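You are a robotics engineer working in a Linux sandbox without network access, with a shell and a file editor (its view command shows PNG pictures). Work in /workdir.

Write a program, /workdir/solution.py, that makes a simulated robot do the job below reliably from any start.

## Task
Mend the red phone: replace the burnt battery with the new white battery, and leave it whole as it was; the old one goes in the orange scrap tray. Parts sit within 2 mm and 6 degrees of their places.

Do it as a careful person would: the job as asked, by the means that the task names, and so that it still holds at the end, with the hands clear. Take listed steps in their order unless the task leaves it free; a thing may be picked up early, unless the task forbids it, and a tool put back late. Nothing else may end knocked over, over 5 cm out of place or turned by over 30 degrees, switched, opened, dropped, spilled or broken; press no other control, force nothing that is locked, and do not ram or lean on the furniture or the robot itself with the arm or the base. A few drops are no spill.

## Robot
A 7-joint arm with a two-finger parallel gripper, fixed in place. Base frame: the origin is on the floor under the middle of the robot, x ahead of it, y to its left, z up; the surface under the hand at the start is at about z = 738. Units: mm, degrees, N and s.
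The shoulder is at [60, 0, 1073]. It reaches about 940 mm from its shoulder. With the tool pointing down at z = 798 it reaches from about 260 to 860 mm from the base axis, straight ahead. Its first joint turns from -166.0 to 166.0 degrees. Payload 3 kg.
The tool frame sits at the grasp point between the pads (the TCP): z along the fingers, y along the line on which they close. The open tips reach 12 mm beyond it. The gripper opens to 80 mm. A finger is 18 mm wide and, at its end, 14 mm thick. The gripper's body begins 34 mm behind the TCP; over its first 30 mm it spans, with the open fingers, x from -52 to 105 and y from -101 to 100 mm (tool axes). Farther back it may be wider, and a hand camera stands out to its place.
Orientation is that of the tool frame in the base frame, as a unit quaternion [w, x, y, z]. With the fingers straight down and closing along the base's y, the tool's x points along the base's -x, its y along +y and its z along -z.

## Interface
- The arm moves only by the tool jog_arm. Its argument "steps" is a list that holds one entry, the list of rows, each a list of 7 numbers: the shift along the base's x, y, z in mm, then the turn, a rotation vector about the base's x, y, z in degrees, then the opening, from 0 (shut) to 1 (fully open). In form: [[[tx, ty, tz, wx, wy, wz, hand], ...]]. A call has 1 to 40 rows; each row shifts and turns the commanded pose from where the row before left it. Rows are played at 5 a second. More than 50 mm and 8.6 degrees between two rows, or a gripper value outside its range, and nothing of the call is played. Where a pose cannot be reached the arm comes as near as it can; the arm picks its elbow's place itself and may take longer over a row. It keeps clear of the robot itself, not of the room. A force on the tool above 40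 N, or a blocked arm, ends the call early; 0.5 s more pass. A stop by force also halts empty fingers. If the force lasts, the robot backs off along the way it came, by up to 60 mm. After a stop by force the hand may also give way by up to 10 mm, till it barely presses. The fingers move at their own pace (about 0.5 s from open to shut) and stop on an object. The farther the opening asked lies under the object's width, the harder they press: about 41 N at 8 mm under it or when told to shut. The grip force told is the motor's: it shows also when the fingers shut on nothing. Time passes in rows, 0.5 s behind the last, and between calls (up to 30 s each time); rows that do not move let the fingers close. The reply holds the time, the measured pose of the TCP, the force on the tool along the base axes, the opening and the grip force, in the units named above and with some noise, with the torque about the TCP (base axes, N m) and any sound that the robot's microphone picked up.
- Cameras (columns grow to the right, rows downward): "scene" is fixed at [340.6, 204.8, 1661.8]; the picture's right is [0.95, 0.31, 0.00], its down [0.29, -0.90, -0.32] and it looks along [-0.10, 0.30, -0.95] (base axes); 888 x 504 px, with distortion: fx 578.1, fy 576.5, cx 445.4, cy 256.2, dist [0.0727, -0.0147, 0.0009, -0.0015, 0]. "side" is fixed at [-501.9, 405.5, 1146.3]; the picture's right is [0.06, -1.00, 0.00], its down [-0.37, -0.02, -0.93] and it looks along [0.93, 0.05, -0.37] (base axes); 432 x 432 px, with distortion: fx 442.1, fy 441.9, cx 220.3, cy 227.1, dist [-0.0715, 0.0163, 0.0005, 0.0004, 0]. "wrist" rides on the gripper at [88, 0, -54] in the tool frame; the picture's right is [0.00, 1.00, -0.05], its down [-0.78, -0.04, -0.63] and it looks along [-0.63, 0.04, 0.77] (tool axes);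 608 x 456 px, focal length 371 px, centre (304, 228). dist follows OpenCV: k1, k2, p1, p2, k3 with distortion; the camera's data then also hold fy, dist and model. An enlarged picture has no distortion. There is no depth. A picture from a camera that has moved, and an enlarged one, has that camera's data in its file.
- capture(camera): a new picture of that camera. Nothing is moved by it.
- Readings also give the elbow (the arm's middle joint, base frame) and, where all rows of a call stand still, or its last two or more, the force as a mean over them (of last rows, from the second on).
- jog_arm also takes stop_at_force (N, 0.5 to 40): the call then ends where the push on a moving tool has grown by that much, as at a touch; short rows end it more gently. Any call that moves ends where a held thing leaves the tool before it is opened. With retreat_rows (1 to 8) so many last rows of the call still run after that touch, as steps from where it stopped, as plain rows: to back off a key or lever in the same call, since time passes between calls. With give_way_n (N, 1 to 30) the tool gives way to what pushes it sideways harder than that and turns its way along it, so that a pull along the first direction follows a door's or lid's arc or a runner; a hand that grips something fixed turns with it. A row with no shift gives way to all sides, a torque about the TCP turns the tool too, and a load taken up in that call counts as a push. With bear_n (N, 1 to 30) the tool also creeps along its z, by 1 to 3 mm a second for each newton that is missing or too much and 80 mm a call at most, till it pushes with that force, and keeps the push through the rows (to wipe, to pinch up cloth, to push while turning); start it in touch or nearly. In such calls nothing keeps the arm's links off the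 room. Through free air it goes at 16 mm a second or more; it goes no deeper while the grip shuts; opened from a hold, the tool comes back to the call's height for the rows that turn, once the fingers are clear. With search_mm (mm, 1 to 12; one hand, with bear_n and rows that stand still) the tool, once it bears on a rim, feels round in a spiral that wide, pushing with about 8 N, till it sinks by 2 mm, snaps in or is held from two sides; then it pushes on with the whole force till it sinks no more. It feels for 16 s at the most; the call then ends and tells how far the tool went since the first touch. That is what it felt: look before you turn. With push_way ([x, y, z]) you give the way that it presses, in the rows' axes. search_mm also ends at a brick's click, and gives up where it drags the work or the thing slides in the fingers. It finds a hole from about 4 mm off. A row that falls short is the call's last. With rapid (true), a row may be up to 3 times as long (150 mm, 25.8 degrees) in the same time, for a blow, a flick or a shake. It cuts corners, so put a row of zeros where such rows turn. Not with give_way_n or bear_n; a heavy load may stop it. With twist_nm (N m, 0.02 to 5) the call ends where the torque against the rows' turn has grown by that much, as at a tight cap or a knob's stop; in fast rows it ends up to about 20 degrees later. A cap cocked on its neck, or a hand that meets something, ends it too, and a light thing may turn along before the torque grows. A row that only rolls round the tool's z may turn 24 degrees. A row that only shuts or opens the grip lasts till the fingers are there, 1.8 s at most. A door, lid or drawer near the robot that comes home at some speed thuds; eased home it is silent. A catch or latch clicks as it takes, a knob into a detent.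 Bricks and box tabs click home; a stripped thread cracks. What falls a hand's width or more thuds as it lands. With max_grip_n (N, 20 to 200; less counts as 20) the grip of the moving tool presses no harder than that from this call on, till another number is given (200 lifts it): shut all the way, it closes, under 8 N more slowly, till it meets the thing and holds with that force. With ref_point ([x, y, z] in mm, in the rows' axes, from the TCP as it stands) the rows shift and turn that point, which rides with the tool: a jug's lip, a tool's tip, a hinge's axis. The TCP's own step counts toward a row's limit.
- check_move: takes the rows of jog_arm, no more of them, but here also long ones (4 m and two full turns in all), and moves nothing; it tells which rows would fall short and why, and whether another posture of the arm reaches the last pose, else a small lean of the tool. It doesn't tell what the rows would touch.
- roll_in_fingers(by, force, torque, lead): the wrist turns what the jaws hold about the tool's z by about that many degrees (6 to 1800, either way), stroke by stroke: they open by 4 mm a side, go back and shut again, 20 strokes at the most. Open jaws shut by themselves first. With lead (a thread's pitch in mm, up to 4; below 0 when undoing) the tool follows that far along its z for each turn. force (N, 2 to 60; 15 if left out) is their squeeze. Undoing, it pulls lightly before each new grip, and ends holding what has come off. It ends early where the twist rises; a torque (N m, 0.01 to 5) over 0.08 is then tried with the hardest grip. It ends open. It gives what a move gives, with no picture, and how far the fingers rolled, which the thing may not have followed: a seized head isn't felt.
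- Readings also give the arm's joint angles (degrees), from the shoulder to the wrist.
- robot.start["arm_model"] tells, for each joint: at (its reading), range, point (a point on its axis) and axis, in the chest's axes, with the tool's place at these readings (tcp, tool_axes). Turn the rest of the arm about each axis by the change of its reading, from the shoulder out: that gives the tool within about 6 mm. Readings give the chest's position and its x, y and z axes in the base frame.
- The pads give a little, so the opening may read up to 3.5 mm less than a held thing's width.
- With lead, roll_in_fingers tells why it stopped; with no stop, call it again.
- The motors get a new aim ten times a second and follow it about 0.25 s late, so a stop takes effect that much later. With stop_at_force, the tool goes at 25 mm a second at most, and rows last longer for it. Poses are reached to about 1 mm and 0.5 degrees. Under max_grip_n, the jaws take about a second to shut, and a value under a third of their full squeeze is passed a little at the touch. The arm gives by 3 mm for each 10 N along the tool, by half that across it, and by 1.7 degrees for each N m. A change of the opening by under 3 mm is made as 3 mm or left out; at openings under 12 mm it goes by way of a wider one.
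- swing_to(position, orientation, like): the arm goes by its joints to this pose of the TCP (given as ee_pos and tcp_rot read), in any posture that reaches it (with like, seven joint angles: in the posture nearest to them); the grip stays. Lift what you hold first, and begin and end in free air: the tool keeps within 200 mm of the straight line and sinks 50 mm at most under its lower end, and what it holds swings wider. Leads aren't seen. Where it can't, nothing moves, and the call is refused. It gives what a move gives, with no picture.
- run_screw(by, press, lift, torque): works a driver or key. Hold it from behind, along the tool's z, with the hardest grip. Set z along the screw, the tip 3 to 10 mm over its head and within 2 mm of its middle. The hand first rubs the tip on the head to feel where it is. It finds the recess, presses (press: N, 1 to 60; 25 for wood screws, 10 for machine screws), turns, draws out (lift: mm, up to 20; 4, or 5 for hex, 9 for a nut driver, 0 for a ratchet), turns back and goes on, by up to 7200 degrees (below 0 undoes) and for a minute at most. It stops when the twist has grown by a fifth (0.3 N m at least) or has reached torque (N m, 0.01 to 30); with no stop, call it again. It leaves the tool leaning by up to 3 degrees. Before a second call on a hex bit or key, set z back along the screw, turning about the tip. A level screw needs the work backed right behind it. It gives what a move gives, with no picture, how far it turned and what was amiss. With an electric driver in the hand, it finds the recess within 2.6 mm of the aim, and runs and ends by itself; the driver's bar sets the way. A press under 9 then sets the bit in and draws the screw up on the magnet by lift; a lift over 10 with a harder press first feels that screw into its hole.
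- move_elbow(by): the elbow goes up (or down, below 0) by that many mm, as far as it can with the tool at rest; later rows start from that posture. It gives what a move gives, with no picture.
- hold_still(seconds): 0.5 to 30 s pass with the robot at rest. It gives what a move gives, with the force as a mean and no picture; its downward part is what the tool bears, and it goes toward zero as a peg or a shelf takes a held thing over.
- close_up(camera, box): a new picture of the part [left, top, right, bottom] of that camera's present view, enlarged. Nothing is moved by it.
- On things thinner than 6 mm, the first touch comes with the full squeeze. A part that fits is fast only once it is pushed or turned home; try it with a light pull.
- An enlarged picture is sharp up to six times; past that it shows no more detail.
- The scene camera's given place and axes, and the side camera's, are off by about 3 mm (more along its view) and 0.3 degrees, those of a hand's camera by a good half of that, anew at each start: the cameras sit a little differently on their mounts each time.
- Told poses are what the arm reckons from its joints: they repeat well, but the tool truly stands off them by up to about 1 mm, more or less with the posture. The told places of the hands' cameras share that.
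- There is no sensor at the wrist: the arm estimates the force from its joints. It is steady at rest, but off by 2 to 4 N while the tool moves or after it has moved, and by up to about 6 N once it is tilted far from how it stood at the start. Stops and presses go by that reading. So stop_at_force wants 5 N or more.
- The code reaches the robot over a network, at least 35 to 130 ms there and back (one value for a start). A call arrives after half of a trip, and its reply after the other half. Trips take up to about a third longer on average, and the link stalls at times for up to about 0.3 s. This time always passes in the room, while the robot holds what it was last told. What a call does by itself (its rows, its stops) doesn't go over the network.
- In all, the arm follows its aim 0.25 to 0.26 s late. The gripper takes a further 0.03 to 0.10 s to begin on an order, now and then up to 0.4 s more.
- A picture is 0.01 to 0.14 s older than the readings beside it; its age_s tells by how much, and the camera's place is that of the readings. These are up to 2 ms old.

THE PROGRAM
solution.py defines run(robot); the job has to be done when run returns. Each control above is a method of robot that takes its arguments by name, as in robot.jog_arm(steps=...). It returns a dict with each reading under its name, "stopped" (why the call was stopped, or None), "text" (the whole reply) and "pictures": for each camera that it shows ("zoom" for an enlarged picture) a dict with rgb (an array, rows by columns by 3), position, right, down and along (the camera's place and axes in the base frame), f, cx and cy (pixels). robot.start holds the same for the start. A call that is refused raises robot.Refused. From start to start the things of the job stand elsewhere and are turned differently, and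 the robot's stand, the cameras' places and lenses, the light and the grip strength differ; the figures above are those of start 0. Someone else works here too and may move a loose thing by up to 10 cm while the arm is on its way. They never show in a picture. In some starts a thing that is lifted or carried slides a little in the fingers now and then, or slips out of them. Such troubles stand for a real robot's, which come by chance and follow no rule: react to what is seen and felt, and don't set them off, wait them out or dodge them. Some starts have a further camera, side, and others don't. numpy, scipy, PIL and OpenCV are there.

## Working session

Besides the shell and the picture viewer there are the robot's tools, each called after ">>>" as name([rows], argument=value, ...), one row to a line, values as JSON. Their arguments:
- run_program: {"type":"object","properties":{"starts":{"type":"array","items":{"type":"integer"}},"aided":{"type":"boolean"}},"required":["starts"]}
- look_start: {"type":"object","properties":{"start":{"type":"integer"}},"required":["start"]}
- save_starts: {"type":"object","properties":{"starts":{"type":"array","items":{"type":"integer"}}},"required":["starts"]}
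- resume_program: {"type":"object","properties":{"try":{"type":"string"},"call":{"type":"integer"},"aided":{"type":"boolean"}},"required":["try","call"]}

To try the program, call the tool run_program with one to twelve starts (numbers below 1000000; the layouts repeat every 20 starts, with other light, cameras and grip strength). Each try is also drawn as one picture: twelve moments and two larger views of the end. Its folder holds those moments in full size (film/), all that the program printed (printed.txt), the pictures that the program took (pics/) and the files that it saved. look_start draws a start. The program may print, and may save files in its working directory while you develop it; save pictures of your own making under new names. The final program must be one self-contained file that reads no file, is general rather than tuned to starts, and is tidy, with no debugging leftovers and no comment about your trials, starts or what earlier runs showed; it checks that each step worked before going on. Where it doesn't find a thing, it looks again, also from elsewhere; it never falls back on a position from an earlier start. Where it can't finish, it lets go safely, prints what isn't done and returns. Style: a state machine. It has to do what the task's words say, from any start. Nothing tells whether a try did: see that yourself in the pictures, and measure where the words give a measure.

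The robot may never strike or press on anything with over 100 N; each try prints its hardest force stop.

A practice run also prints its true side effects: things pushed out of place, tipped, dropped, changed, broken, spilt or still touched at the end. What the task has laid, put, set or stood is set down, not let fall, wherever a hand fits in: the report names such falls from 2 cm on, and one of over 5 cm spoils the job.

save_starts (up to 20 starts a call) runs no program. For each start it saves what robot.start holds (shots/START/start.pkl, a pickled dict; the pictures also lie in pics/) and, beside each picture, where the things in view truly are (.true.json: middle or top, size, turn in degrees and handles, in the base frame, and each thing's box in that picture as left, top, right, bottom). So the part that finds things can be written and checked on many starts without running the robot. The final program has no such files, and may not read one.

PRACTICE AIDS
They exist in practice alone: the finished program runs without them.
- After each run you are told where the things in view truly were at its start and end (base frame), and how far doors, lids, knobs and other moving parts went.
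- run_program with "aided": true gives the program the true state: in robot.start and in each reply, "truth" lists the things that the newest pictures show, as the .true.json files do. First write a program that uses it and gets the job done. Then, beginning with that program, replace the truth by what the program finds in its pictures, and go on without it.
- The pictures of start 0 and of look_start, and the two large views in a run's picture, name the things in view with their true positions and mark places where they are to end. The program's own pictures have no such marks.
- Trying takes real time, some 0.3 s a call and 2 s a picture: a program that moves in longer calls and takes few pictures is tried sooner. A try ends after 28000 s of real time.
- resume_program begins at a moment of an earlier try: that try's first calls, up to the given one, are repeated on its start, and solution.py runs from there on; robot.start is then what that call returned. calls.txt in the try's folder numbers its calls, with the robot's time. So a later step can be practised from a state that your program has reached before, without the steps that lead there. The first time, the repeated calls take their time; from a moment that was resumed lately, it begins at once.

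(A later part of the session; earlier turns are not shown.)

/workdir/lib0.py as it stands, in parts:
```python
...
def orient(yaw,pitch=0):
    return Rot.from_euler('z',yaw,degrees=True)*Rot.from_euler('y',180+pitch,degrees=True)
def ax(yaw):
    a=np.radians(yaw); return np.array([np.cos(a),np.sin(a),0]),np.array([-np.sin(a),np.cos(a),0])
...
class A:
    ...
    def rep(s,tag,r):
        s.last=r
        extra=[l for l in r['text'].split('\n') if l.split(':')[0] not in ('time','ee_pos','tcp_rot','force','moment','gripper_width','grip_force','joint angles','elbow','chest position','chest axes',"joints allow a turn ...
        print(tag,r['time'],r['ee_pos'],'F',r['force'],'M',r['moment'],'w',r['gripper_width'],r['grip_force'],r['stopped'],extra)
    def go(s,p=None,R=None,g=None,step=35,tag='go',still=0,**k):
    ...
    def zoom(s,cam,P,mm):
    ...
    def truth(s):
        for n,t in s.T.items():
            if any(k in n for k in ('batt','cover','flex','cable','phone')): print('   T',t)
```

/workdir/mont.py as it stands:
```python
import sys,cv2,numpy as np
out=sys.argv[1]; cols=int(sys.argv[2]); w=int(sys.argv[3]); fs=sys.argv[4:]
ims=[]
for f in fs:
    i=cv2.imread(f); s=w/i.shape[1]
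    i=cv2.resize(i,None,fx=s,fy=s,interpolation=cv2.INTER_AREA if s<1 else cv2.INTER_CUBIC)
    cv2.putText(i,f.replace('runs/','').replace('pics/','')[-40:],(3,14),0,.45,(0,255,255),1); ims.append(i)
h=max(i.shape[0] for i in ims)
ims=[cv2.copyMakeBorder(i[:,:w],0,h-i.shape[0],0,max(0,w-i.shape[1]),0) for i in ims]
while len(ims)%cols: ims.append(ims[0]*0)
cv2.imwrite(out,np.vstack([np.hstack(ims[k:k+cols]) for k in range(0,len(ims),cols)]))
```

View /workdir/pics/a.png

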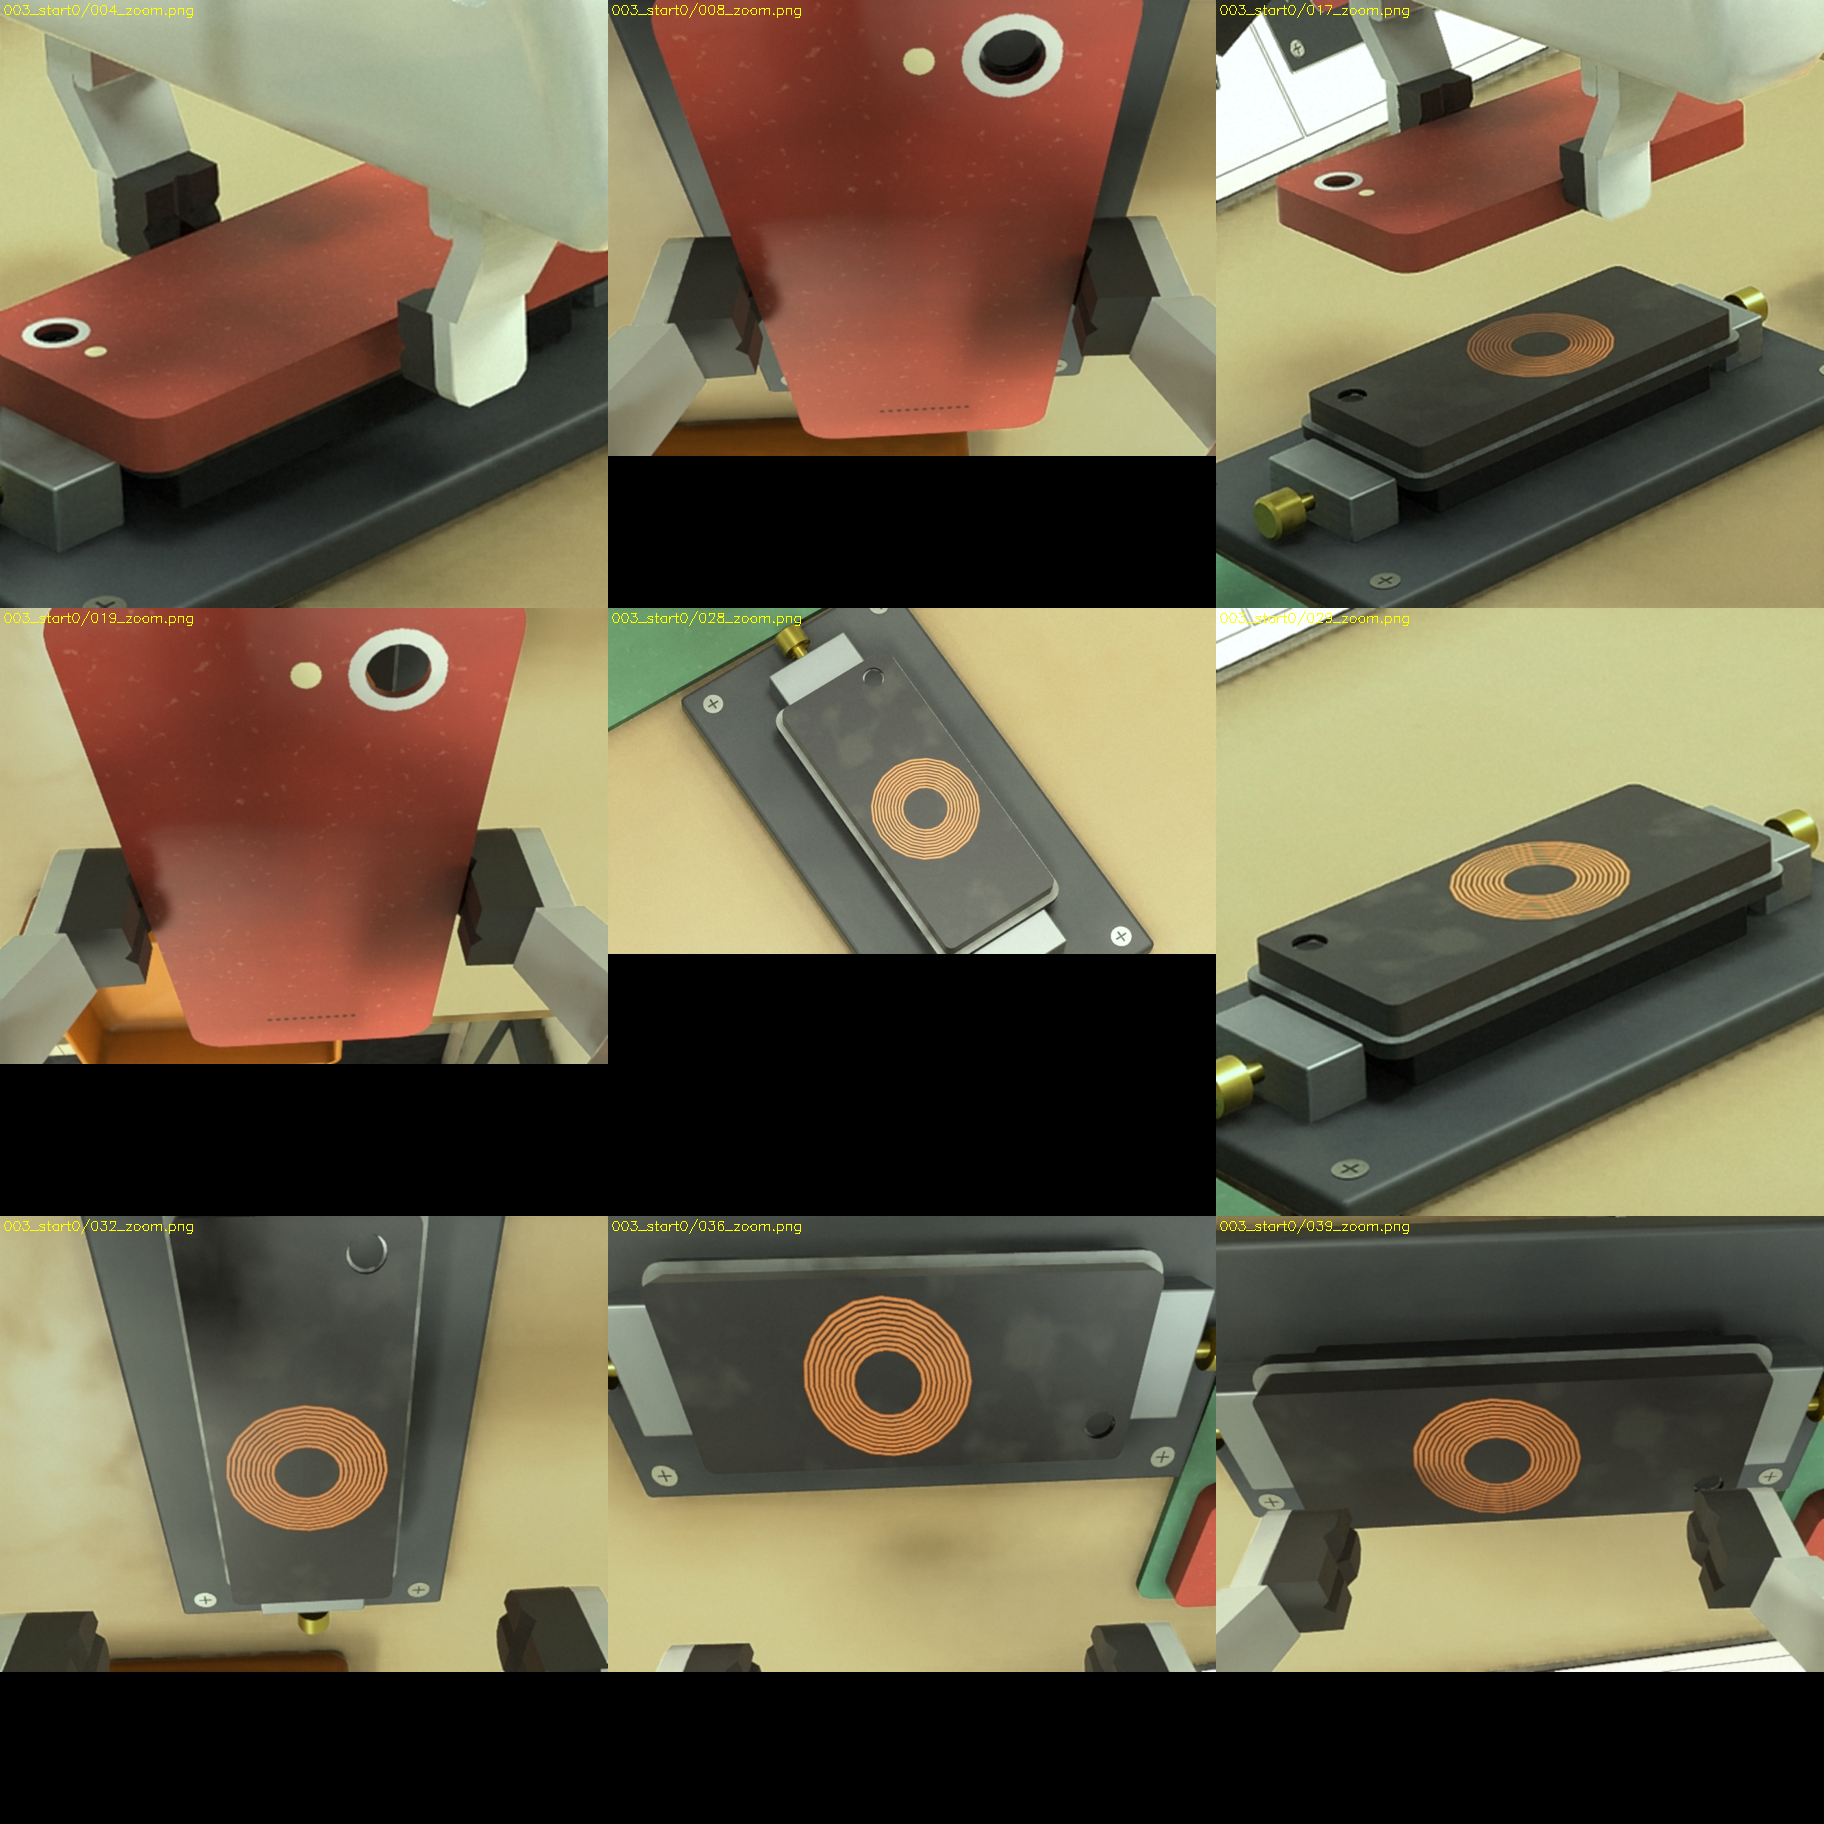

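```bash
cd /workdir; cat lib0.py > solution.py; cat >> solution.py <<'E'
def run(robot):
    a=A(robot)
    c=np.array([272,558,0.]); u,v=ax(-39); R=orient(-39)
    m=np.array([130,639,0.]); mu,mv=ax(-40)
    a.go(c+Z*810,R,g=62/80)
    a.go(c+Z*776,stop_at_force=8)
    a.go(g=0,max_grip_n=30,tag='grip',still=2)
    for i in range(6): a.go(a.p+Z*1.5,tag='lift',still=2)
    a.go(a.p+Z*50)
    a.zoom('side',c+Z*785,160)
    a.go(m+mv*40+Z*830)
    a.go(m+mv*40+Z*765)
    a.go(m+mv*40+Z*745,stop_at_force=6,step=1,tag='down')
    a.go(g=54/80,still=2)
    a.go(a.p+Z*70)
    a.zoom('scene',c+Z*765,220)
    a.zoom('side',c+Z*765,130)
    a.go(c+Z*830+u*40,g=1)
    a.zoom('wrist',c+Z*765,170)
    a.go(c+Z*830+v*50,orient(51))
    a.zoom('wrist',c+Z*765,130)
    a.zoom('wrist',c+Z*765+u*40,50)
    a.zoom('wrist',c+Z*765-u*40,50)
    a.go(c+Z*800+v*0,orient(51))
    a.zoom('wrist',c+Z*765,130)
    a.zoom('scene',m+mv*70+Z*745,320)
    a.truth()
E
```

```text
(no output)
```

>>> resume_program(try="003_start0", call=35, aided=true)

```text
start 0: the program ran to its end; ended at 59 s after 34 calls; force stops 0; side effects: none; picture: runs/004_start0/film.png
truly, at the start (base frame, mm): white battery middle [88.0, 589.0, 751.0], turned 123.0 degrees; red back cover middle [272.0, 558.0, 766.0], turned -39.0 degrees; scrap top [388.0, 396.0, 742.0], turned -40.0 degrees; green parts mat middle [130.0, 639.0, 743.0], turned -40.0 degrees; red buzzer motor middle [-62.0, 711.0, 752.0], turned -21.0 degrees; camera module middle [-22.0, 770.0, 752.0], turned -21.0 degrees; orange scrap tray middle [388.0, 396.0, 752.0], turned -40.0 degrees; gold aerial block middle [28.0, 832.0, 751.0], turned -21.0 degrees
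truly, at the end (base frame, mm): white battery middle [88.0, 589.0, 751.0], turned 123.0 degrees; orange ribbon link middle [275.0, 556.0, 767.0], turned -39.0 degrees; black inner cover middle [156.0, 669.0, 746.0], turned -39.0 degrees; red back cover middle [201.0, 723.0, 747.0], turned -39.0 degrees; burnt battery middle [275.0, 556.0, 765.0], turned -39.0 degrees; scrap top [388.0, 396.0, 742.0], turned -40.0 degrees; green parts mat middle [130.0, 639.0, 743.0], turned -40.0 degrees; orange scrap tray middle [388.0, 396.0, 752.0], turned -40.0 degrees; leaflet middle [472.0, 769.0, 867.0], turned -29.0 degrees; camera module middle [-22.0, 770.0, 752.0], turned -21.0 degrees; gold aerial block middle [28.0, 832.0, 751.0], turned -21.0 degrees; red buzzer motor middle [-62.0, 711.0, 752.0], turned -21.0 degrees; blue parts mat middle [-47.0, 821.0, 743.0], turned -21.0 degrees; narrow blue board middle [38.0, 909.0, 750.0], turned -21.0 degrees; square shield can middle [-30.0, 855.0, 750.0], turned -21.0 degrees; white headphone jack middle [-135.0, 739.0, 752.0], turned -21.0 degrees
9, 776.7] F [2.9, 2.0, -1.7] M [0.06, -0.26, -0.08] w 45.8 24.1 None ['mean force: [2.84, 2.13, -1.84]']
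lift 39.4 [272.7, 557.9, 776.7] F [3.5, 3.9, -6.2] M [0.08, -0.28, -0.08] w 45.8 24.1 None ['mean force: [3.51, 3.98, -6.21]']
lift 40.5 [272.7, 557.9, 776.7] F [3.9, 4.9, -8.4] M [0.09, -0.29, -0.07] w 45.8 24.2 None ['mean force: [3.86, 4.91, -8.38]']
lift 41.7 [272.7, 557.8, 776.7] F [4.6, 6.8, -12.7] M [0.12, -0.3, -0.08] w 45.8 24.7 None ['mean force: [4.56, 6.76, -12.6]']
lift 42.9 [272.7, 557.4, 783.7] F [0.2, -0.4, -0.9] M [-0.07, -0.22, -0.28] w 45.8 23.9 None ['mean force: [0.27, -0.33, -1.31]', 'heard: pop']
lift 44.0 [272.9, 557.9, 785.2] F [0.1, -0.5, -1.2] M [-0.06, -0.24, -0.32] w 45.8 24.4 None ['mean force: [0.12, -0.6, -1.23]']
go 45.0 [272.5, 556.9, 835.6] F [0.3, -1.0, -0.8] M [0.08, -0.2, -0.12] w 45.8 23.9 None []
go 46.6 [156.4, 669.2, 830.7] F [0.0, -0.3, -0.7] M [-0.01, -0.25, -0.12] w 45.8 24.2 None []
go 47.6 [156.0, 669.2, 765.3] F [0.0, 0.8, -0.1] M [-0.04, -0.14, 0.04] w 45.8 23.8 None []
down 49.7 [156.2, 669.2, 761.2] F [0.8, 0.8, 0.9] M [-0.03, -0.2, 0.13] w 45.8 24.4 stopped in row 8: the force on the tool changed by as much as was asked; the commanded pose now lies on the row's line, as far along as the tool got ["stopped in row 8: the force on the tool changed by as much as was asked; the commanded pose now lies on the row's line, as far along as the tool got"]
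go 50.9 [156.2, 669.2, 761.3] F [0.3, 0.7, 0.6] M [-0.04, -0.19, 0.11] w 53.8 0.1 None ['mean force: [0.5, 0.75, 0.61]']
go 52.0 [155.9, 668.6, 830.5] F [0.4, 0.6, -1.2] M [-0.15, -0.15, -0.13] w 53.8 0.0 None []
go 54.0 [302.4, 532.9, 829.6] F [0.3, 0.4, 0.1] M [-0.12, -0.19, -0.15] w 79.8 0.1 None []
go 57.2 [303.0, 596.0, 829.3] F [-0.1, 0.0, 0.1] M [-0.05, -0.39, -0.01] w 79.8 0.0 None []
go 58.5 [271.1, 557.7, 799.3] F [1.3, -0.4, 0.1] M [0.1, -0.06, -0.12] w 79.8 0.1 None []
   T {'name': 'white battery', 'centre': [88.0, 589.0, 751.0], 'size': [54.0, 39.0, 5.0], 'yaw': 123.0, 'tilt': 0, 'foot_top_z': [748.0, 753.0]}
   T {'name': 'red back cover', 'centre': [201.0, 723.0, 747.0], 'size': [119.0, 55.0, 10.0], 'yaw': -39.0, 'tilt': 0, 'foot_top_z': [742.0, 752.0]}
   T {'name': 'black inner cover', 'centre': [156.0, 669.0, 746.0], 'size': [110.0, 47.0, 7.0], 'yaw': -39.0, 'tilt': 0, 'foot_top_z': [742.0, 749.0]}
   T {'name': 'burnt battery', 'centre': [275.0, 556.0, 765.0], 'size': [54.0, 39.0, 5.0], 'yaw': -39.0, 'tilt': 0, 'foot_top_z': [762.0, 767.0]}
```

```bash
cd /workdir; P=runs/004_start0/pics; ls $P/*zoom.png; python3 mont.py pics/a.png 3 608 $(ls $P/*zoom.png | tail -9)
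```

```text
runs/004_start0/pics/041_zoom.png
runs/004_start0/pics/055_zoom.png
runs/004_start0/pics/064_zoom.png
runs/004_start0/pics/065_zoom.png
runs/004_start0/pics/068_zoom.png
runs/004_start0/pics/072_zoom.png
runs/004_start0/pics/074_zoom.png
runs/004_start0/pics/076_zoom.png
runs/004_start0/pics/079_zoom.png
runs/004_start0/pics/080_zoom.png
```

View /workdir/pics/a.png

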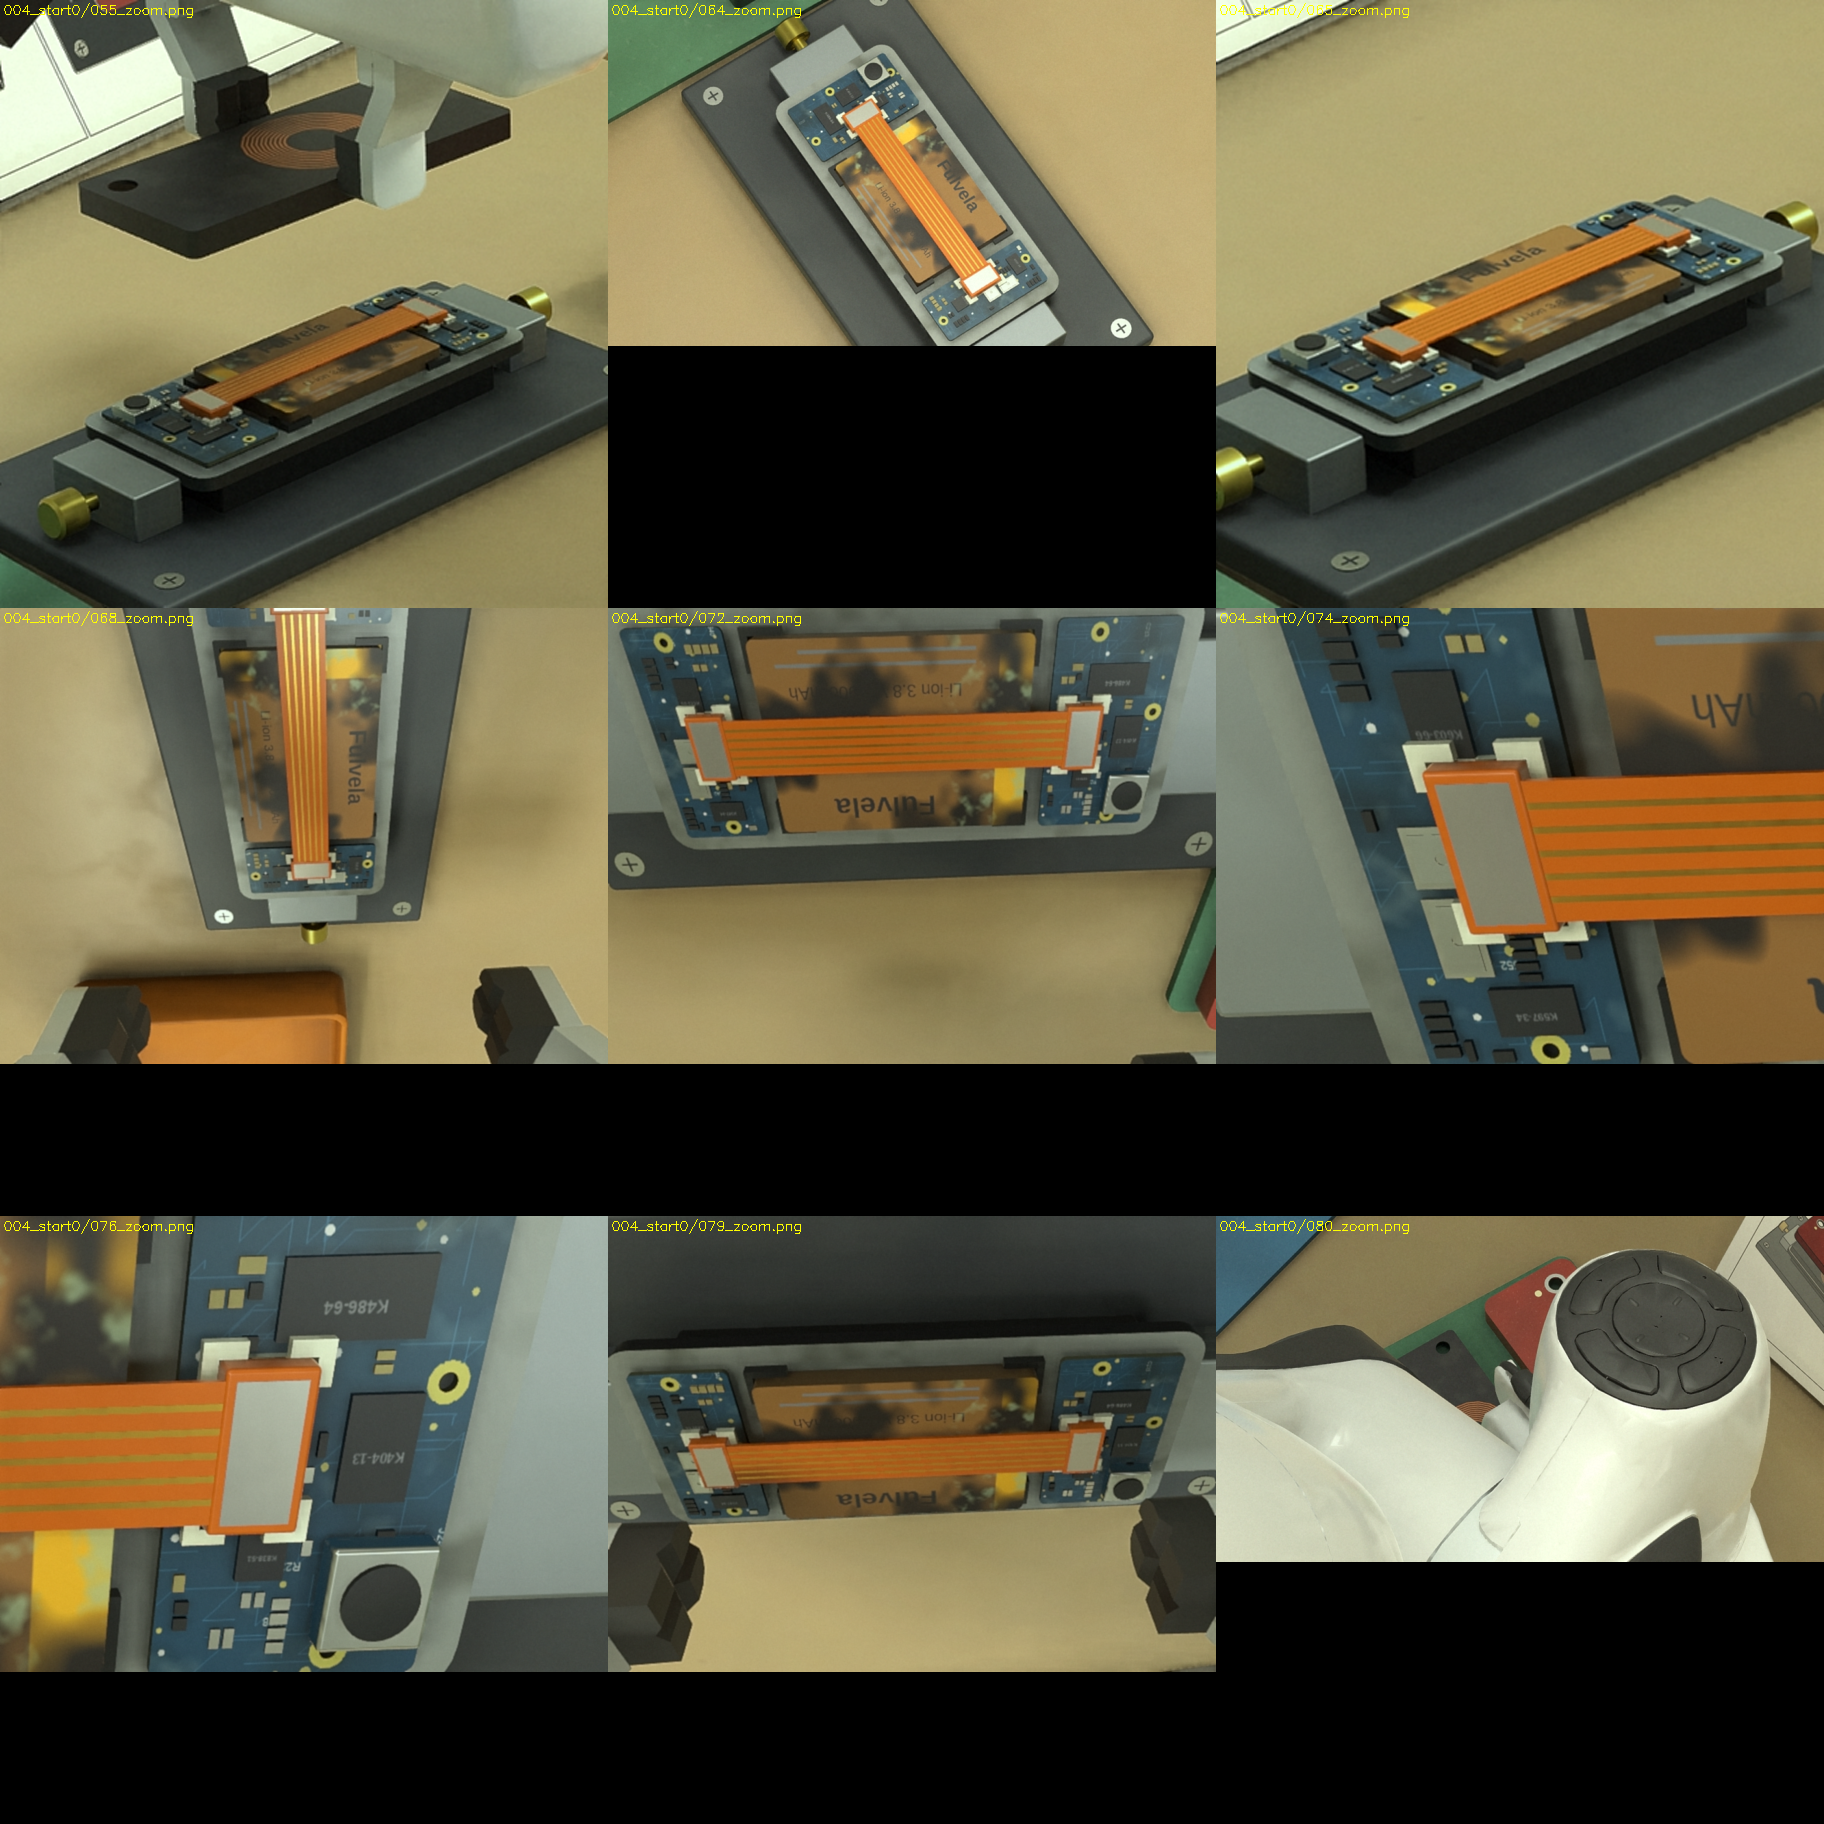

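```bash
cd /workdir; sed -i "s/'flex','cable'/'ribbon','cable'/" lib0.py; cat lib0.py > solution.py; cat >> solution.py <<'E'
def run(robot):
    a=A(robot)
    c=np.array([275,556,0.]); u,v=ax(-39); R=orient(-39)
    m=np.array([130,639,0.]); mu,mv=ax(-40)
    a.go(c+Z*830-v*90,orient(51))
    a.go(c+Z*775-v*90,orient(51,-15))
    a.zoom('wrist',c+Z*767,100)
    a.zoom('wrist',c+Z*767+u*30,35)
    a.truth()
    a.go(c+Z*830-v*90,orient(51))
    a.go(c+Z*810,R,g=22/80)
    a.zoom('side',c+Z*805,50)
    a.zoom('wrist',c+Z*805,50)
    a.go(c+Z*785)
    a.go(c+Z*772,stop_at_force=6,step=0.5,tag='touch')
    a.zoom('wrist',c+Z*768,60)
    a.zoom('side',c+Z*768,60)
    a.go(g=0,max_grip_n=30,tag='grip',still=2)
    a.zoom('wrist',c+Z*768,60)
    for i in range(8): a.go(a.p+Z*1,tag='lift',still=2)
    a.go(a.p+Z*30)
    a.zoom('side',c+Z*795,100)
    a.zoom('wrist',a.p-Z*11,100)
    a.truth()
E
```

```text
(no output)
```

>>> resume_program(try="004_start0", call=69, aided=true)

```text
start 0: the program ran to its end; ended at 82 s after 32 calls; force stops 0; side effects: none; picture: runs/005_start0/film.png
truly, at the start (base frame, mm): white battery middle [88.0, 589.0, 751.0], turned 123.0 degrees; red back cover middle [272.0, 558.0, 766.0], turned -39.0 degrees; scrap top [388.0, 396.0, 742.0], turned -40.0 degrees; green parts mat middle [130.0, 639.0, 743.0], turned -40.0 degrees; red buzzer motor middle [-62.0, 711.0, 752.0], turned -21.0 degrees; camera module middle [-22.0, 770.0, 752.0], turned -21.0 degrees; orange scrap tray middle [388.0, 396.0, 752.0], turned -40.0 degrees; gold aerial block middle [28.0, 832.0, 751.0], turned -21.0 degrees
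truly, at the end (base frame, mm): white battery middle [88.0, 589.0, 751.0], turned 123.0 degrees; orange ribbon link middle [275.0, 556.0, 767.0], turned -39.0 degrees; black inner cover middle [156.0, 669.0, 746.0], turned -39.0 degrees; red back cover middle [201.0, 723.0, 747.0], turned -39.0 degrees; burnt battery middle [275.0, 556.0, 765.0], turned -39.0 degrees; scrap top [388.0, 396.0, 742.0], turned -40.0 degrees; green parts mat middle [130.0, 639.0, 743.0], turned -40.0 degrees; orange scrap tray middle [388.0, 396.0, 752.0], turned -40.0 degrees; leaflet middle [472.0, 769.0, 867.0], turned -29.0 degrees; camera module middle [-22.0, 770.0, 752.0], turned -21.0 degrees; gold aerial block middle [28.0, 832.0, 751.0], turned -21.0 degrees; red buzzer motor middle [-62.0, 711.0, 752.0], turned -21.0 degrees; blue parts mat middle [-47.0, 821.0, 743.0], turned -21.0 degrees; narrow blue board middle [38.0, 909.0, 750.0], turned -21.0 degrees; square shield can middle [-30.0, 855.0, 750.0], turned -21.0 degrees
e now lies on the row's line, as far along as the tool got ["stopped in row 15: the force on the tool changed by as much as was asked; the commanded pose now lies on the row's line, as far along as the tool got"]
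grip 71.7 [275.1, 555.9, 779.9] F [-0.8, 0.0, -0.2] M [0.13, -0.43, 0.11] w 10.1 24.5 None ['mean force: [-0.74, 0.18, -0.02]']
lift 73.2 [274.8, 555.5, 781.0] F [-4.7, -7.3, 17.6] M [0.53, -0.62, 0.0] w 8.6 13.2 None ['mean force: [-0.87, 0.32, 0.25]']
lift 73.6 [274.9, 555.4, 781.4] F [-1.5, 1.1, -0.2] M [-0.07, -0.36, -0.17] w 0.0 17.3 stopped in row 1: the held thing left the tool; the commanded pose is now the measured one ['stopped in row 1: the held thing left the tool; the commanded pose is now the measured one']
lift 74.8 [275.1, 555.4, 782.3] F [-1.2, 0.7, -0.5] M [-0.13, -0.25, -0.13] w 0.0 32.5 None ['mean force: [-1.13, 0.62, -0.48]']
lift 75.9 [275.3, 555.4, 783.2] F [-1.0, 0.3, -0.6] M [-0.09, -0.26, -0.11] w 0.0 32.1 None ['mean force: [-1.08, 0.29, -0.59]']
lift 77.1 [275.3, 555.3, 784.1] F [-0.8, 0.3, -0.9] M [-0.07, -0.2, -0.15] w 0.0 31.7 None ['mean force: [-0.84, 0.23, -0.88]']
lift 78.2 [275.3, 555.4, 785.2] F [-0.7, 0.2, -0.9] M [-0.07, -0.21, -0.17] w 0.0 32.0 None ['mean force: [-0.79, 0.18, -0.84]']
lift 79.4 [275.2, 555.4, 786.1] F [-0.6, 0.3, -0.9] M [-0.07, -0.26, -0.16] w 0.0 31.8 None ['mean force: [-0.69, 0.32, -0.85]']
lift 80.6 [275.2, 555.4, 787.3] F [-0.8, 0.1, -0.8] M [0.06, -0.31, -0.09] w 0.0 31.9 None ['mean force: [-0.76, 0.1, -0.84]']
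go 81.3 [274.4, 555.4, 816.8] F [-0.1, -0.4, -0.4] M [0.07, -0.16, -0.03] w 0.0 31.4 None []
   T {'name': 'white battery', 'centre': [88.0, 589.0, 751.0], 'size': [54.0, 39.0, 5.0], 'yaw': 123.0, 'tilt': 0, 'foot_top_z': [748.0, 753.0]}
   T {'name': 'black inner cover', 'centre': [156.0, 669.0, 746.0], 'size': [110.0, 47.0, 7.0], 'yaw': -39.0, 'tilt': 0, 'foot_top_z': [742.0, 749.0]}
   T {'name': 'red back cover', 'centre': [201.0, 723.0, 747.0], 'size': [119.0, 55.0, 10.0], 'yaw': -39.0, 'tilt': 0, 'foot_top_z': [742.0, 752.0]}
   T {'name': 'white headphone jack', 'centre': [-135.0, 739.0, 752.0], 'size': [16.0, 10.0, 6.0], 'yaw': -21.0, 'tilt': 0, 'foot_top_z': [749.0, 755.0]}
   T {'name': 'orange ribbon link', 'centre': [275.0, 556.0, 767.0], 'size': [84.0, 13.0, 3.0], 'yaw': -39.0, 'tilt': 0, 'foot_top_z': [765.0, 768.0]}
   T {'name': 'burnt battery', 'centre': [275.0, 556.0, 765.0], 'size': [54.0, 39.0, 5.0], 'yaw': -39.0, 'tilt': 0, 'foot_top_z': [762.0, 767.0]}
```

```bash
cd /workdir; P=runs/005_start0/pics; cut -c1-170 runs/005_start0/printed.txt | head -16; ls $P/*zoom.png; python3 mont.py pics/a.png 3 608 $(ls $P/*zoom.png | tail -9|head -7 | sed 4d)
```

```text
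go 59.8 [218.2, 485.9, 830.8] F [0.4, 0.4, -1.4] M [-0.01, -0.1, -0.14] w 79.8 0.1 None []
go 61.0 [218.7, 486.0, 775.5] F [0.0, -0.4, -0.8] M [0.02, -0.23, 0.01] w 79.8 0.0 None []
   T {'name': 'white battery', 'centre': [88.0, 589.0, 751.0], 'size': [54.0, 39.0, 5.0], 'yaw': 123.0, 'tilt': 0, 'foot_top_z': [748.0, 753.0]}
   T {'name': 'black inner cover', 'centre': [156.0, 669.0, 746.0], 'size': [110.0, 47.0, 7.0], 'yaw': -39.0, 'tilt': 0, 'foot_top_z': [742.0, 749.0]}
   T {'name': 'red back cover', 'centre': [201.0, 723.0, 747.0], 'size': [119.0, 55.0, 10.0], 'yaw': -39.0, 'tilt': 0, 'foot_top_z': [742.0, 752.0]}
   T {'name': 'white headphone jack', 'centre': [-135.0, 739.0, 752.0], 'size': [16.0, 10.0, 6.0], 'yaw': -21.0, 'tilt': 0, 'foot_top_z': [749.0, 755.0]}
   T {'name': 'orange ribbon link', 'centre': [275.0, 556.0, 767.0], 'size': [84.0, 13.0, 3.0], 'yaw': -39.0, 'tilt': 0, 'foot_top_z': [765.0, 768.0]}
   T {'name': 'burnt battery', 'centre': [275.0, 556.0, 765.0], 'size': [54.0, 39.0, 5.0], 'yaw': -39.0, 'tilt': 0, 'foot_top_z': [762.0, 767.0]}
go 62.2 [218.1, 485.7, 830.0] F [0.8, -0.3, -0.7] M [-0.05, -0.08, -0.12] w 79.8 0.0 None []
go 65.2 [275.4, 555.6, 809.7] F [-1.0, -0.3, 0.2] M [-0.01, -0.4, -0.06] w 21.7 0.0 None []
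go 66.2 [274.8, 556.3, 785.4] F [-0.8, 0.3, -0.9] M [-0.07, -0.38, -0.11] w 21.7 0.0 None []
touch 69.8 [275.1, 555.8, 779.9] F [-0.8, 0.1, 0.0] M [0.12, -0.42, 0.11] w 21.7 0.1 stopped in row 15: the force on the tool changed by as much as was asked; the command
grip 71.7 [275.1, 555.9, 779.9] F [-0.8, 0.0, -0.2] M [0.13, -0.43, 0.11] w 10.1 24.5 None ['mean force: [-0.74, 0.18, -0.02]']
lift 73.2 [274.8, 555.5, 781.0] F [-4.7, -7.3, 17.6] M [0.53, -0.62, 0.0] w 8.6 13.2 None ['mean force: [-0.87, 0.32, 0.25]']
lift 73.6 [274.9, 555.4, 781.4] F [-1.5, 1.1, -0.2] M [-0.07, -0.36, -0.17] w 0.0 17.3 stopped in row 1: the held thing left the tool; the commanded pose is now the measu
lift 74.8 [275.1, 555.4, 782.3] F [-1.2, 0.7, -0.5] M [-0.13, -0.25, -0.13] w 0.0 32.5 None ['mean force: [-1.13, 0.62, -0.48]']
runs/005_start0/pics/081_zoom.png
runs/005_start0/pics/085_zoom.png
runs/005_start0/pics/087_zoom.png
runs/005_start0/pics/092_zoom.png
runs/005_start0/pics/094_zoom.png
runs/005_start0/pics/099_zoom.png
runs/005_start0/pics/100_zoom.png
runs/005_start0/pics/103_zoom.png
runs/005_start0/pics/115_zoom.png
runs/005_start0/pics/117_zoom.png
```

View /workdir/pics/a.png

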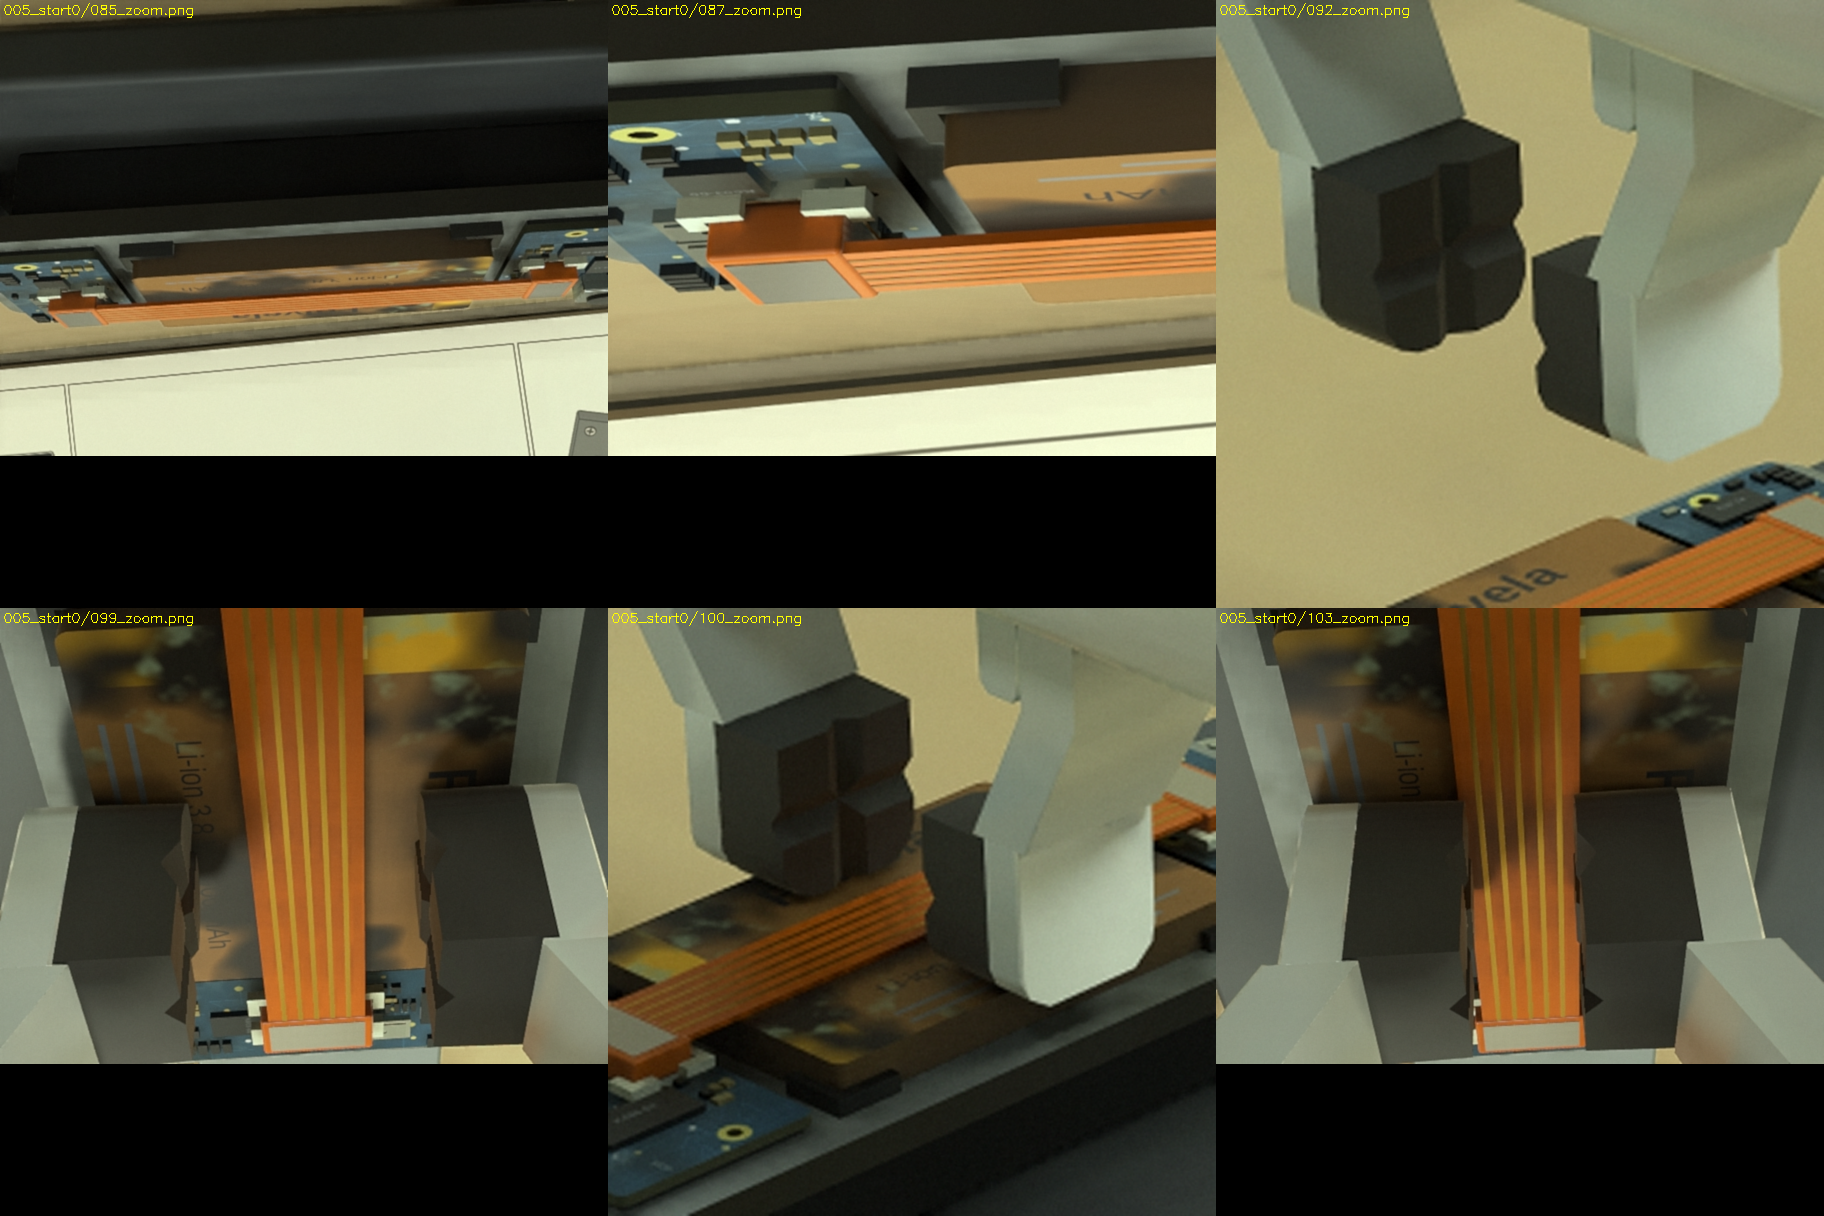

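```bash
cd /workdir; sed -n 70,90p runs/005_start0/calls.txt | tr '\n' ';'; python3 - <<'E'
s=open('lib0.py').read()
s=s.replace("r['stopped'],extra)","(r['stopped'] or '')[:50],[e for e in extra if not e.startswith(('stopped','mean force'))],'cmd',s.p)")
open('lib0.py','w').write(s)
E
cat lib0.py > solution.py; cat >> solution.py <<'E'
def run(robot):
    a=A(robot); a.g=22/80
    c=np.array([275,556,0.]); u,v=ax(-39); R=orient(-39); a.p=c+Z*785; a.R=R
    m=np.array([130,639,0.]); mu,mv=ax(-40)
    a.go(c+Z*781,g=17/80)
    for i in range(7): a.go(a.p-Z*.4,tag='down',still=2)
    a.go(g=0,max_grip_n=30,tag='grip',still=2)
    a.zoom('wrist',c+Z*768,60)
    for i in range(8): a.go(a.p+Z*1,tag='lift',still=2)
    a.go(a.p+Z*30)
    a.zoom('side',c+Z*795,100)
    a.zoom('wrist',a.p-Z*11,100)
    a.truth()
E
```

```text
70 59.8 s jog_arm;71 61.0 s jog_arm;72 61.1 s capture;73 61.1 s close_up;74 61.2 s capture;75 61.3 s close_up;76 62.2 s jog_arm;77 65.2 s jog_arm;78 65.2 s capture;79 65.3 s close_up;80 65.3 s capture;81 65.4 s close_up;82 66.2 s jog_arm;83 69.8 s jog_arm;84 69.8 s capture;85 69.9 s close_up;86 70.0 s close_up;87 71.7 s jog_arm;88 71.8 s capture;89 71.9 s close_up;90 73.2 s jog_arm;
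```

>>> resume_program(try="005_start0", call=82, aided=true)

```text
start 0: the program ran to its end; ended at 87 s after 24 calls; force stops 0; side effects: none; picture: runs/006_start0/film.png
truly, at the start (base frame, mm): white battery middle [88.0, 589.0, 751.0], turned 123.0 degrees; red back cover middle [272.0, 558.0, 766.0], turned -39.0 degrees; scrap top [388.0, 396.0, 742.0], turned -40.0 degrees; green parts mat middle [130.0, 639.0, 743.0], turned -40.0 degrees; red buzzer motor middle [-62.0, 711.0, 752.0], turned -21.0 degrees; camera module middle [-22.0, 770.0, 752.0], turned -21.0 degrees; orange scrap tray middle [388.0, 396.0, 752.0], turned -40.0 degrees; gold aerial block middle [28.0, 832.0, 751.0], turned -21.0 degrees
truly, at the end (base frame, mm): white battery middle [88.0, 589.0, 751.0], turned 123.0 degrees; orange ribbon link middle [275.0, 556.0, 767.0], turned -39.0 degrees; black inner cover middle [156.0, 669.0, 746.0], turned -39.0 degrees; red back cover middle [201.0, 723.0, 747.0], turned -39.0 degrees; burnt battery middle [275.0, 556.0, 765.0], turned -39.0 degrees; scrap top [388.0, 396.0, 742.0], turned -40.0 degrees; green parts mat middle [130.0, 639.0, 743.0], turned -40.0 degrees; orange scrap tray middle [388.0, 396.0, 752.0], turned -40.0 degrees; leaflet middle [472.0, 769.0, 867.0], turned -29.0 degrees; camera module middle [-22.0, 770.0, 752.0], turned -21.0 degrees; gold aerial block middle [28.0, 832.0, 751.0], turned -21.0 degrees; red buzzer motor middle [-62.0, 711.0, 752.0], turned -21.0 degrees; blue parts mat middle [-47.0, 821.0, 743.0], turned -21.0 degrees; narrow blue board middle [38.0, 909.0, 750.0], turned -21.0 degrees; square shield can middle [-30.0, 855.0, 750.0], turned -21.0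 degrees
.2]
down 70.9 [275.3, 555.7, 779.7] F [-0.6, 0.5, -0.2] M [-0.14, -0.34, 0.16] w 16.7 0.1  [] cmd [275.  556.  779.8]
down 72.1 [275.2, 555.6, 779.7] F [-0.6, 0.6, -0.2] M [-0.14, -0.33, 0.17] w 16.7 0.1  [] cmd [275.  556.  779.4]
down 73.2 [275.3, 555.7, 779.6] F [-0.6, 0.3, 2.1] M [-0.19, -0.32, 0.16] w 16.7 0.2  [] cmd [275. 556. 779.]
down 74.4 [275.3, 555.7, 779.6] F [-0.7, 0.3, 2.1] M [-0.18, -0.34, 0.17] w 16.7 0.0  [] cmd [275.  556.  778.6]
down 75.6 [275.3, 555.7, 779.6] F [-1.0, -0.5, 4.4] M [-0.24, -0.31, 0.16] w 16.7 0.5  [] cmd [275.  556.  778.2]
grip 76.9 [275.2, 555.7, 779.5] F [-1.3, -1.0, 4.6] M [-0.14, -0.32, 0.17] w 10.1 24.2  [] cmd [275.  556.  778.2]
lift 78.2 [275.2, 555.7, 779.5] F [-0.9, -0.1, 2.5] M [-0.12, -0.33, 0.14] w 10.1 24.3  [] cmd [275.  556.  779.2]
lift 79.4 [275.2, 555.7, 779.6] F [-0.5, 0.7, -0.4] M [-0.1, -0.35, 0.16] w 10.1 24.5  [] cmd [275.  556.  780.2]
lift 80.5 [275.2, 555.7, 779.6] F [-0.5, 0.9, -3.4] M [-0.09, -0.34, 0.15] w 10.1 24.6  [] cmd [275.  556.  781.2]
lift 81.7 [275.2, 555.7, 779.6] F [-0.3, 0.8, -6.4] M [-0.08, -0.33, 0.15] w 10.1 24.4  [] cmd [275.  556.  782.2]
lift 82.5 [275.1, 555.4, 783.8] F [0.3, 0.6, -0.6] M [-0.08, -0.12, -0.13] w 0.0 23.1 stopped in row 3: the held thing left the tool; th [] cmd [275.  556.  783.2]
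lift 83.7 [275.1, 555.4, 784.8] F [0.2, 0.4, -1.1] M [-0.01, -0.12, -0.11] w 0.0 23.1  [] cmd [275.1 555.4 784.8]
lift 84.8 [275.0, 555.5, 785.7] F [0.2, 0.7, -1.5] M [-0.11, -0.14, -0.1] w 0.0 23.1  [] cmd [275.1 555.4 785.8]
lift 86.0 [275.0, 555.4, 786.5] F [0.0, 0.2, -1.9] M [-0.1, -0.2, -0.17] w 0.0 23.7  [] cmd [275.1 555.4 786.8]
go 86.9 [274.9, 555.8, 817.5] F [-0.7, 0.0, -0.8] M [0.04, -0.29, -0.08] w 0.0 23.3  [] cmd [275.1 555.4 816.8]
   T {'name': 'white battery', 'centre': [88.0, 589.0, 751.0], 'size': [54.0, 39.0, 5.0], 'yaw': 123.0, 'tilt': 0, 'foot_top_z': [748.0, 753.0]}
   T {'name': 'orange ribbon link', 'centre': [275.0, 556.0, 767.0], 'size': [84.0, 13.0, 3.0], 'yaw': -39.0, 'tilt': 0, 'foot_top_z': [765.0, 768.0]}
   T {'name': 'black inner cover', 'centre': [156.0, 669.0, 746.0], 'size': [110.0, 47.0, 7.0], 'yaw': -39.0, 'tilt': 0, 'foot_top_z': [742.0, 749.0]}
   T {'name': 'red back cover', 'centre': [201.0, 723.0, 747.0], 'size': [119.0, 55.0, 10.0], 'yaw': -39.0, 'tilt': 0, 'foot_top_z': [742.0, 752.0]}
   T {'name': 'burnt battery', 'centre': [275.0, 556.0, 765.0], 'size': [54.0, 39.0, 5.0], 'yaw': -39.0, 'tilt': 0, 'foot_top_z': [762.0, 767.0]}
```

```bash
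cd /workdir; python3 - <<'E'
s=open('lib0.py').read()
s=s.replace("print('   T',t)","print('   T',n,t['centre'],t['yaw'],t['tilt'],t['foot_top_z'])")
open('lib0.py','w').write(s)
E
cat lib0.py > solution.py; cat >> solution.py <<'E'
def run(robot):
    a=A(robot); a.g=22/80
    c=np.array([275,556,0.]); u,v=ax(-39); R=orient(-39); a.p=c+Z*785; a.R=R
    m=np.array([130,639,0.]); mu,mv=ax(-40)
    c=c+u*38
    a.go(c+Z*785,g=19/80)
    a.go(c+Z*780.5)
    for i in range(7): a.go(a.p-Z*.6,tag='down',still=2)
    a.go(g=0,max_grip_n=30,tag='grip',still=2)
    a.zoom('wrist',c+Z*768,60)
    a.zoom('side',c+Z*768,60)
    for i in range(10): a.go(a.p+Z*1,tag='lift',still=2)
    a.go(a.p+Z*30)
    a.zoom('side',c-u*38+Z*795,100)
    a.zoom('wrist',a.p-u*30-Z*11,130)
    a.truth()
E
```

```text
(no output)
```

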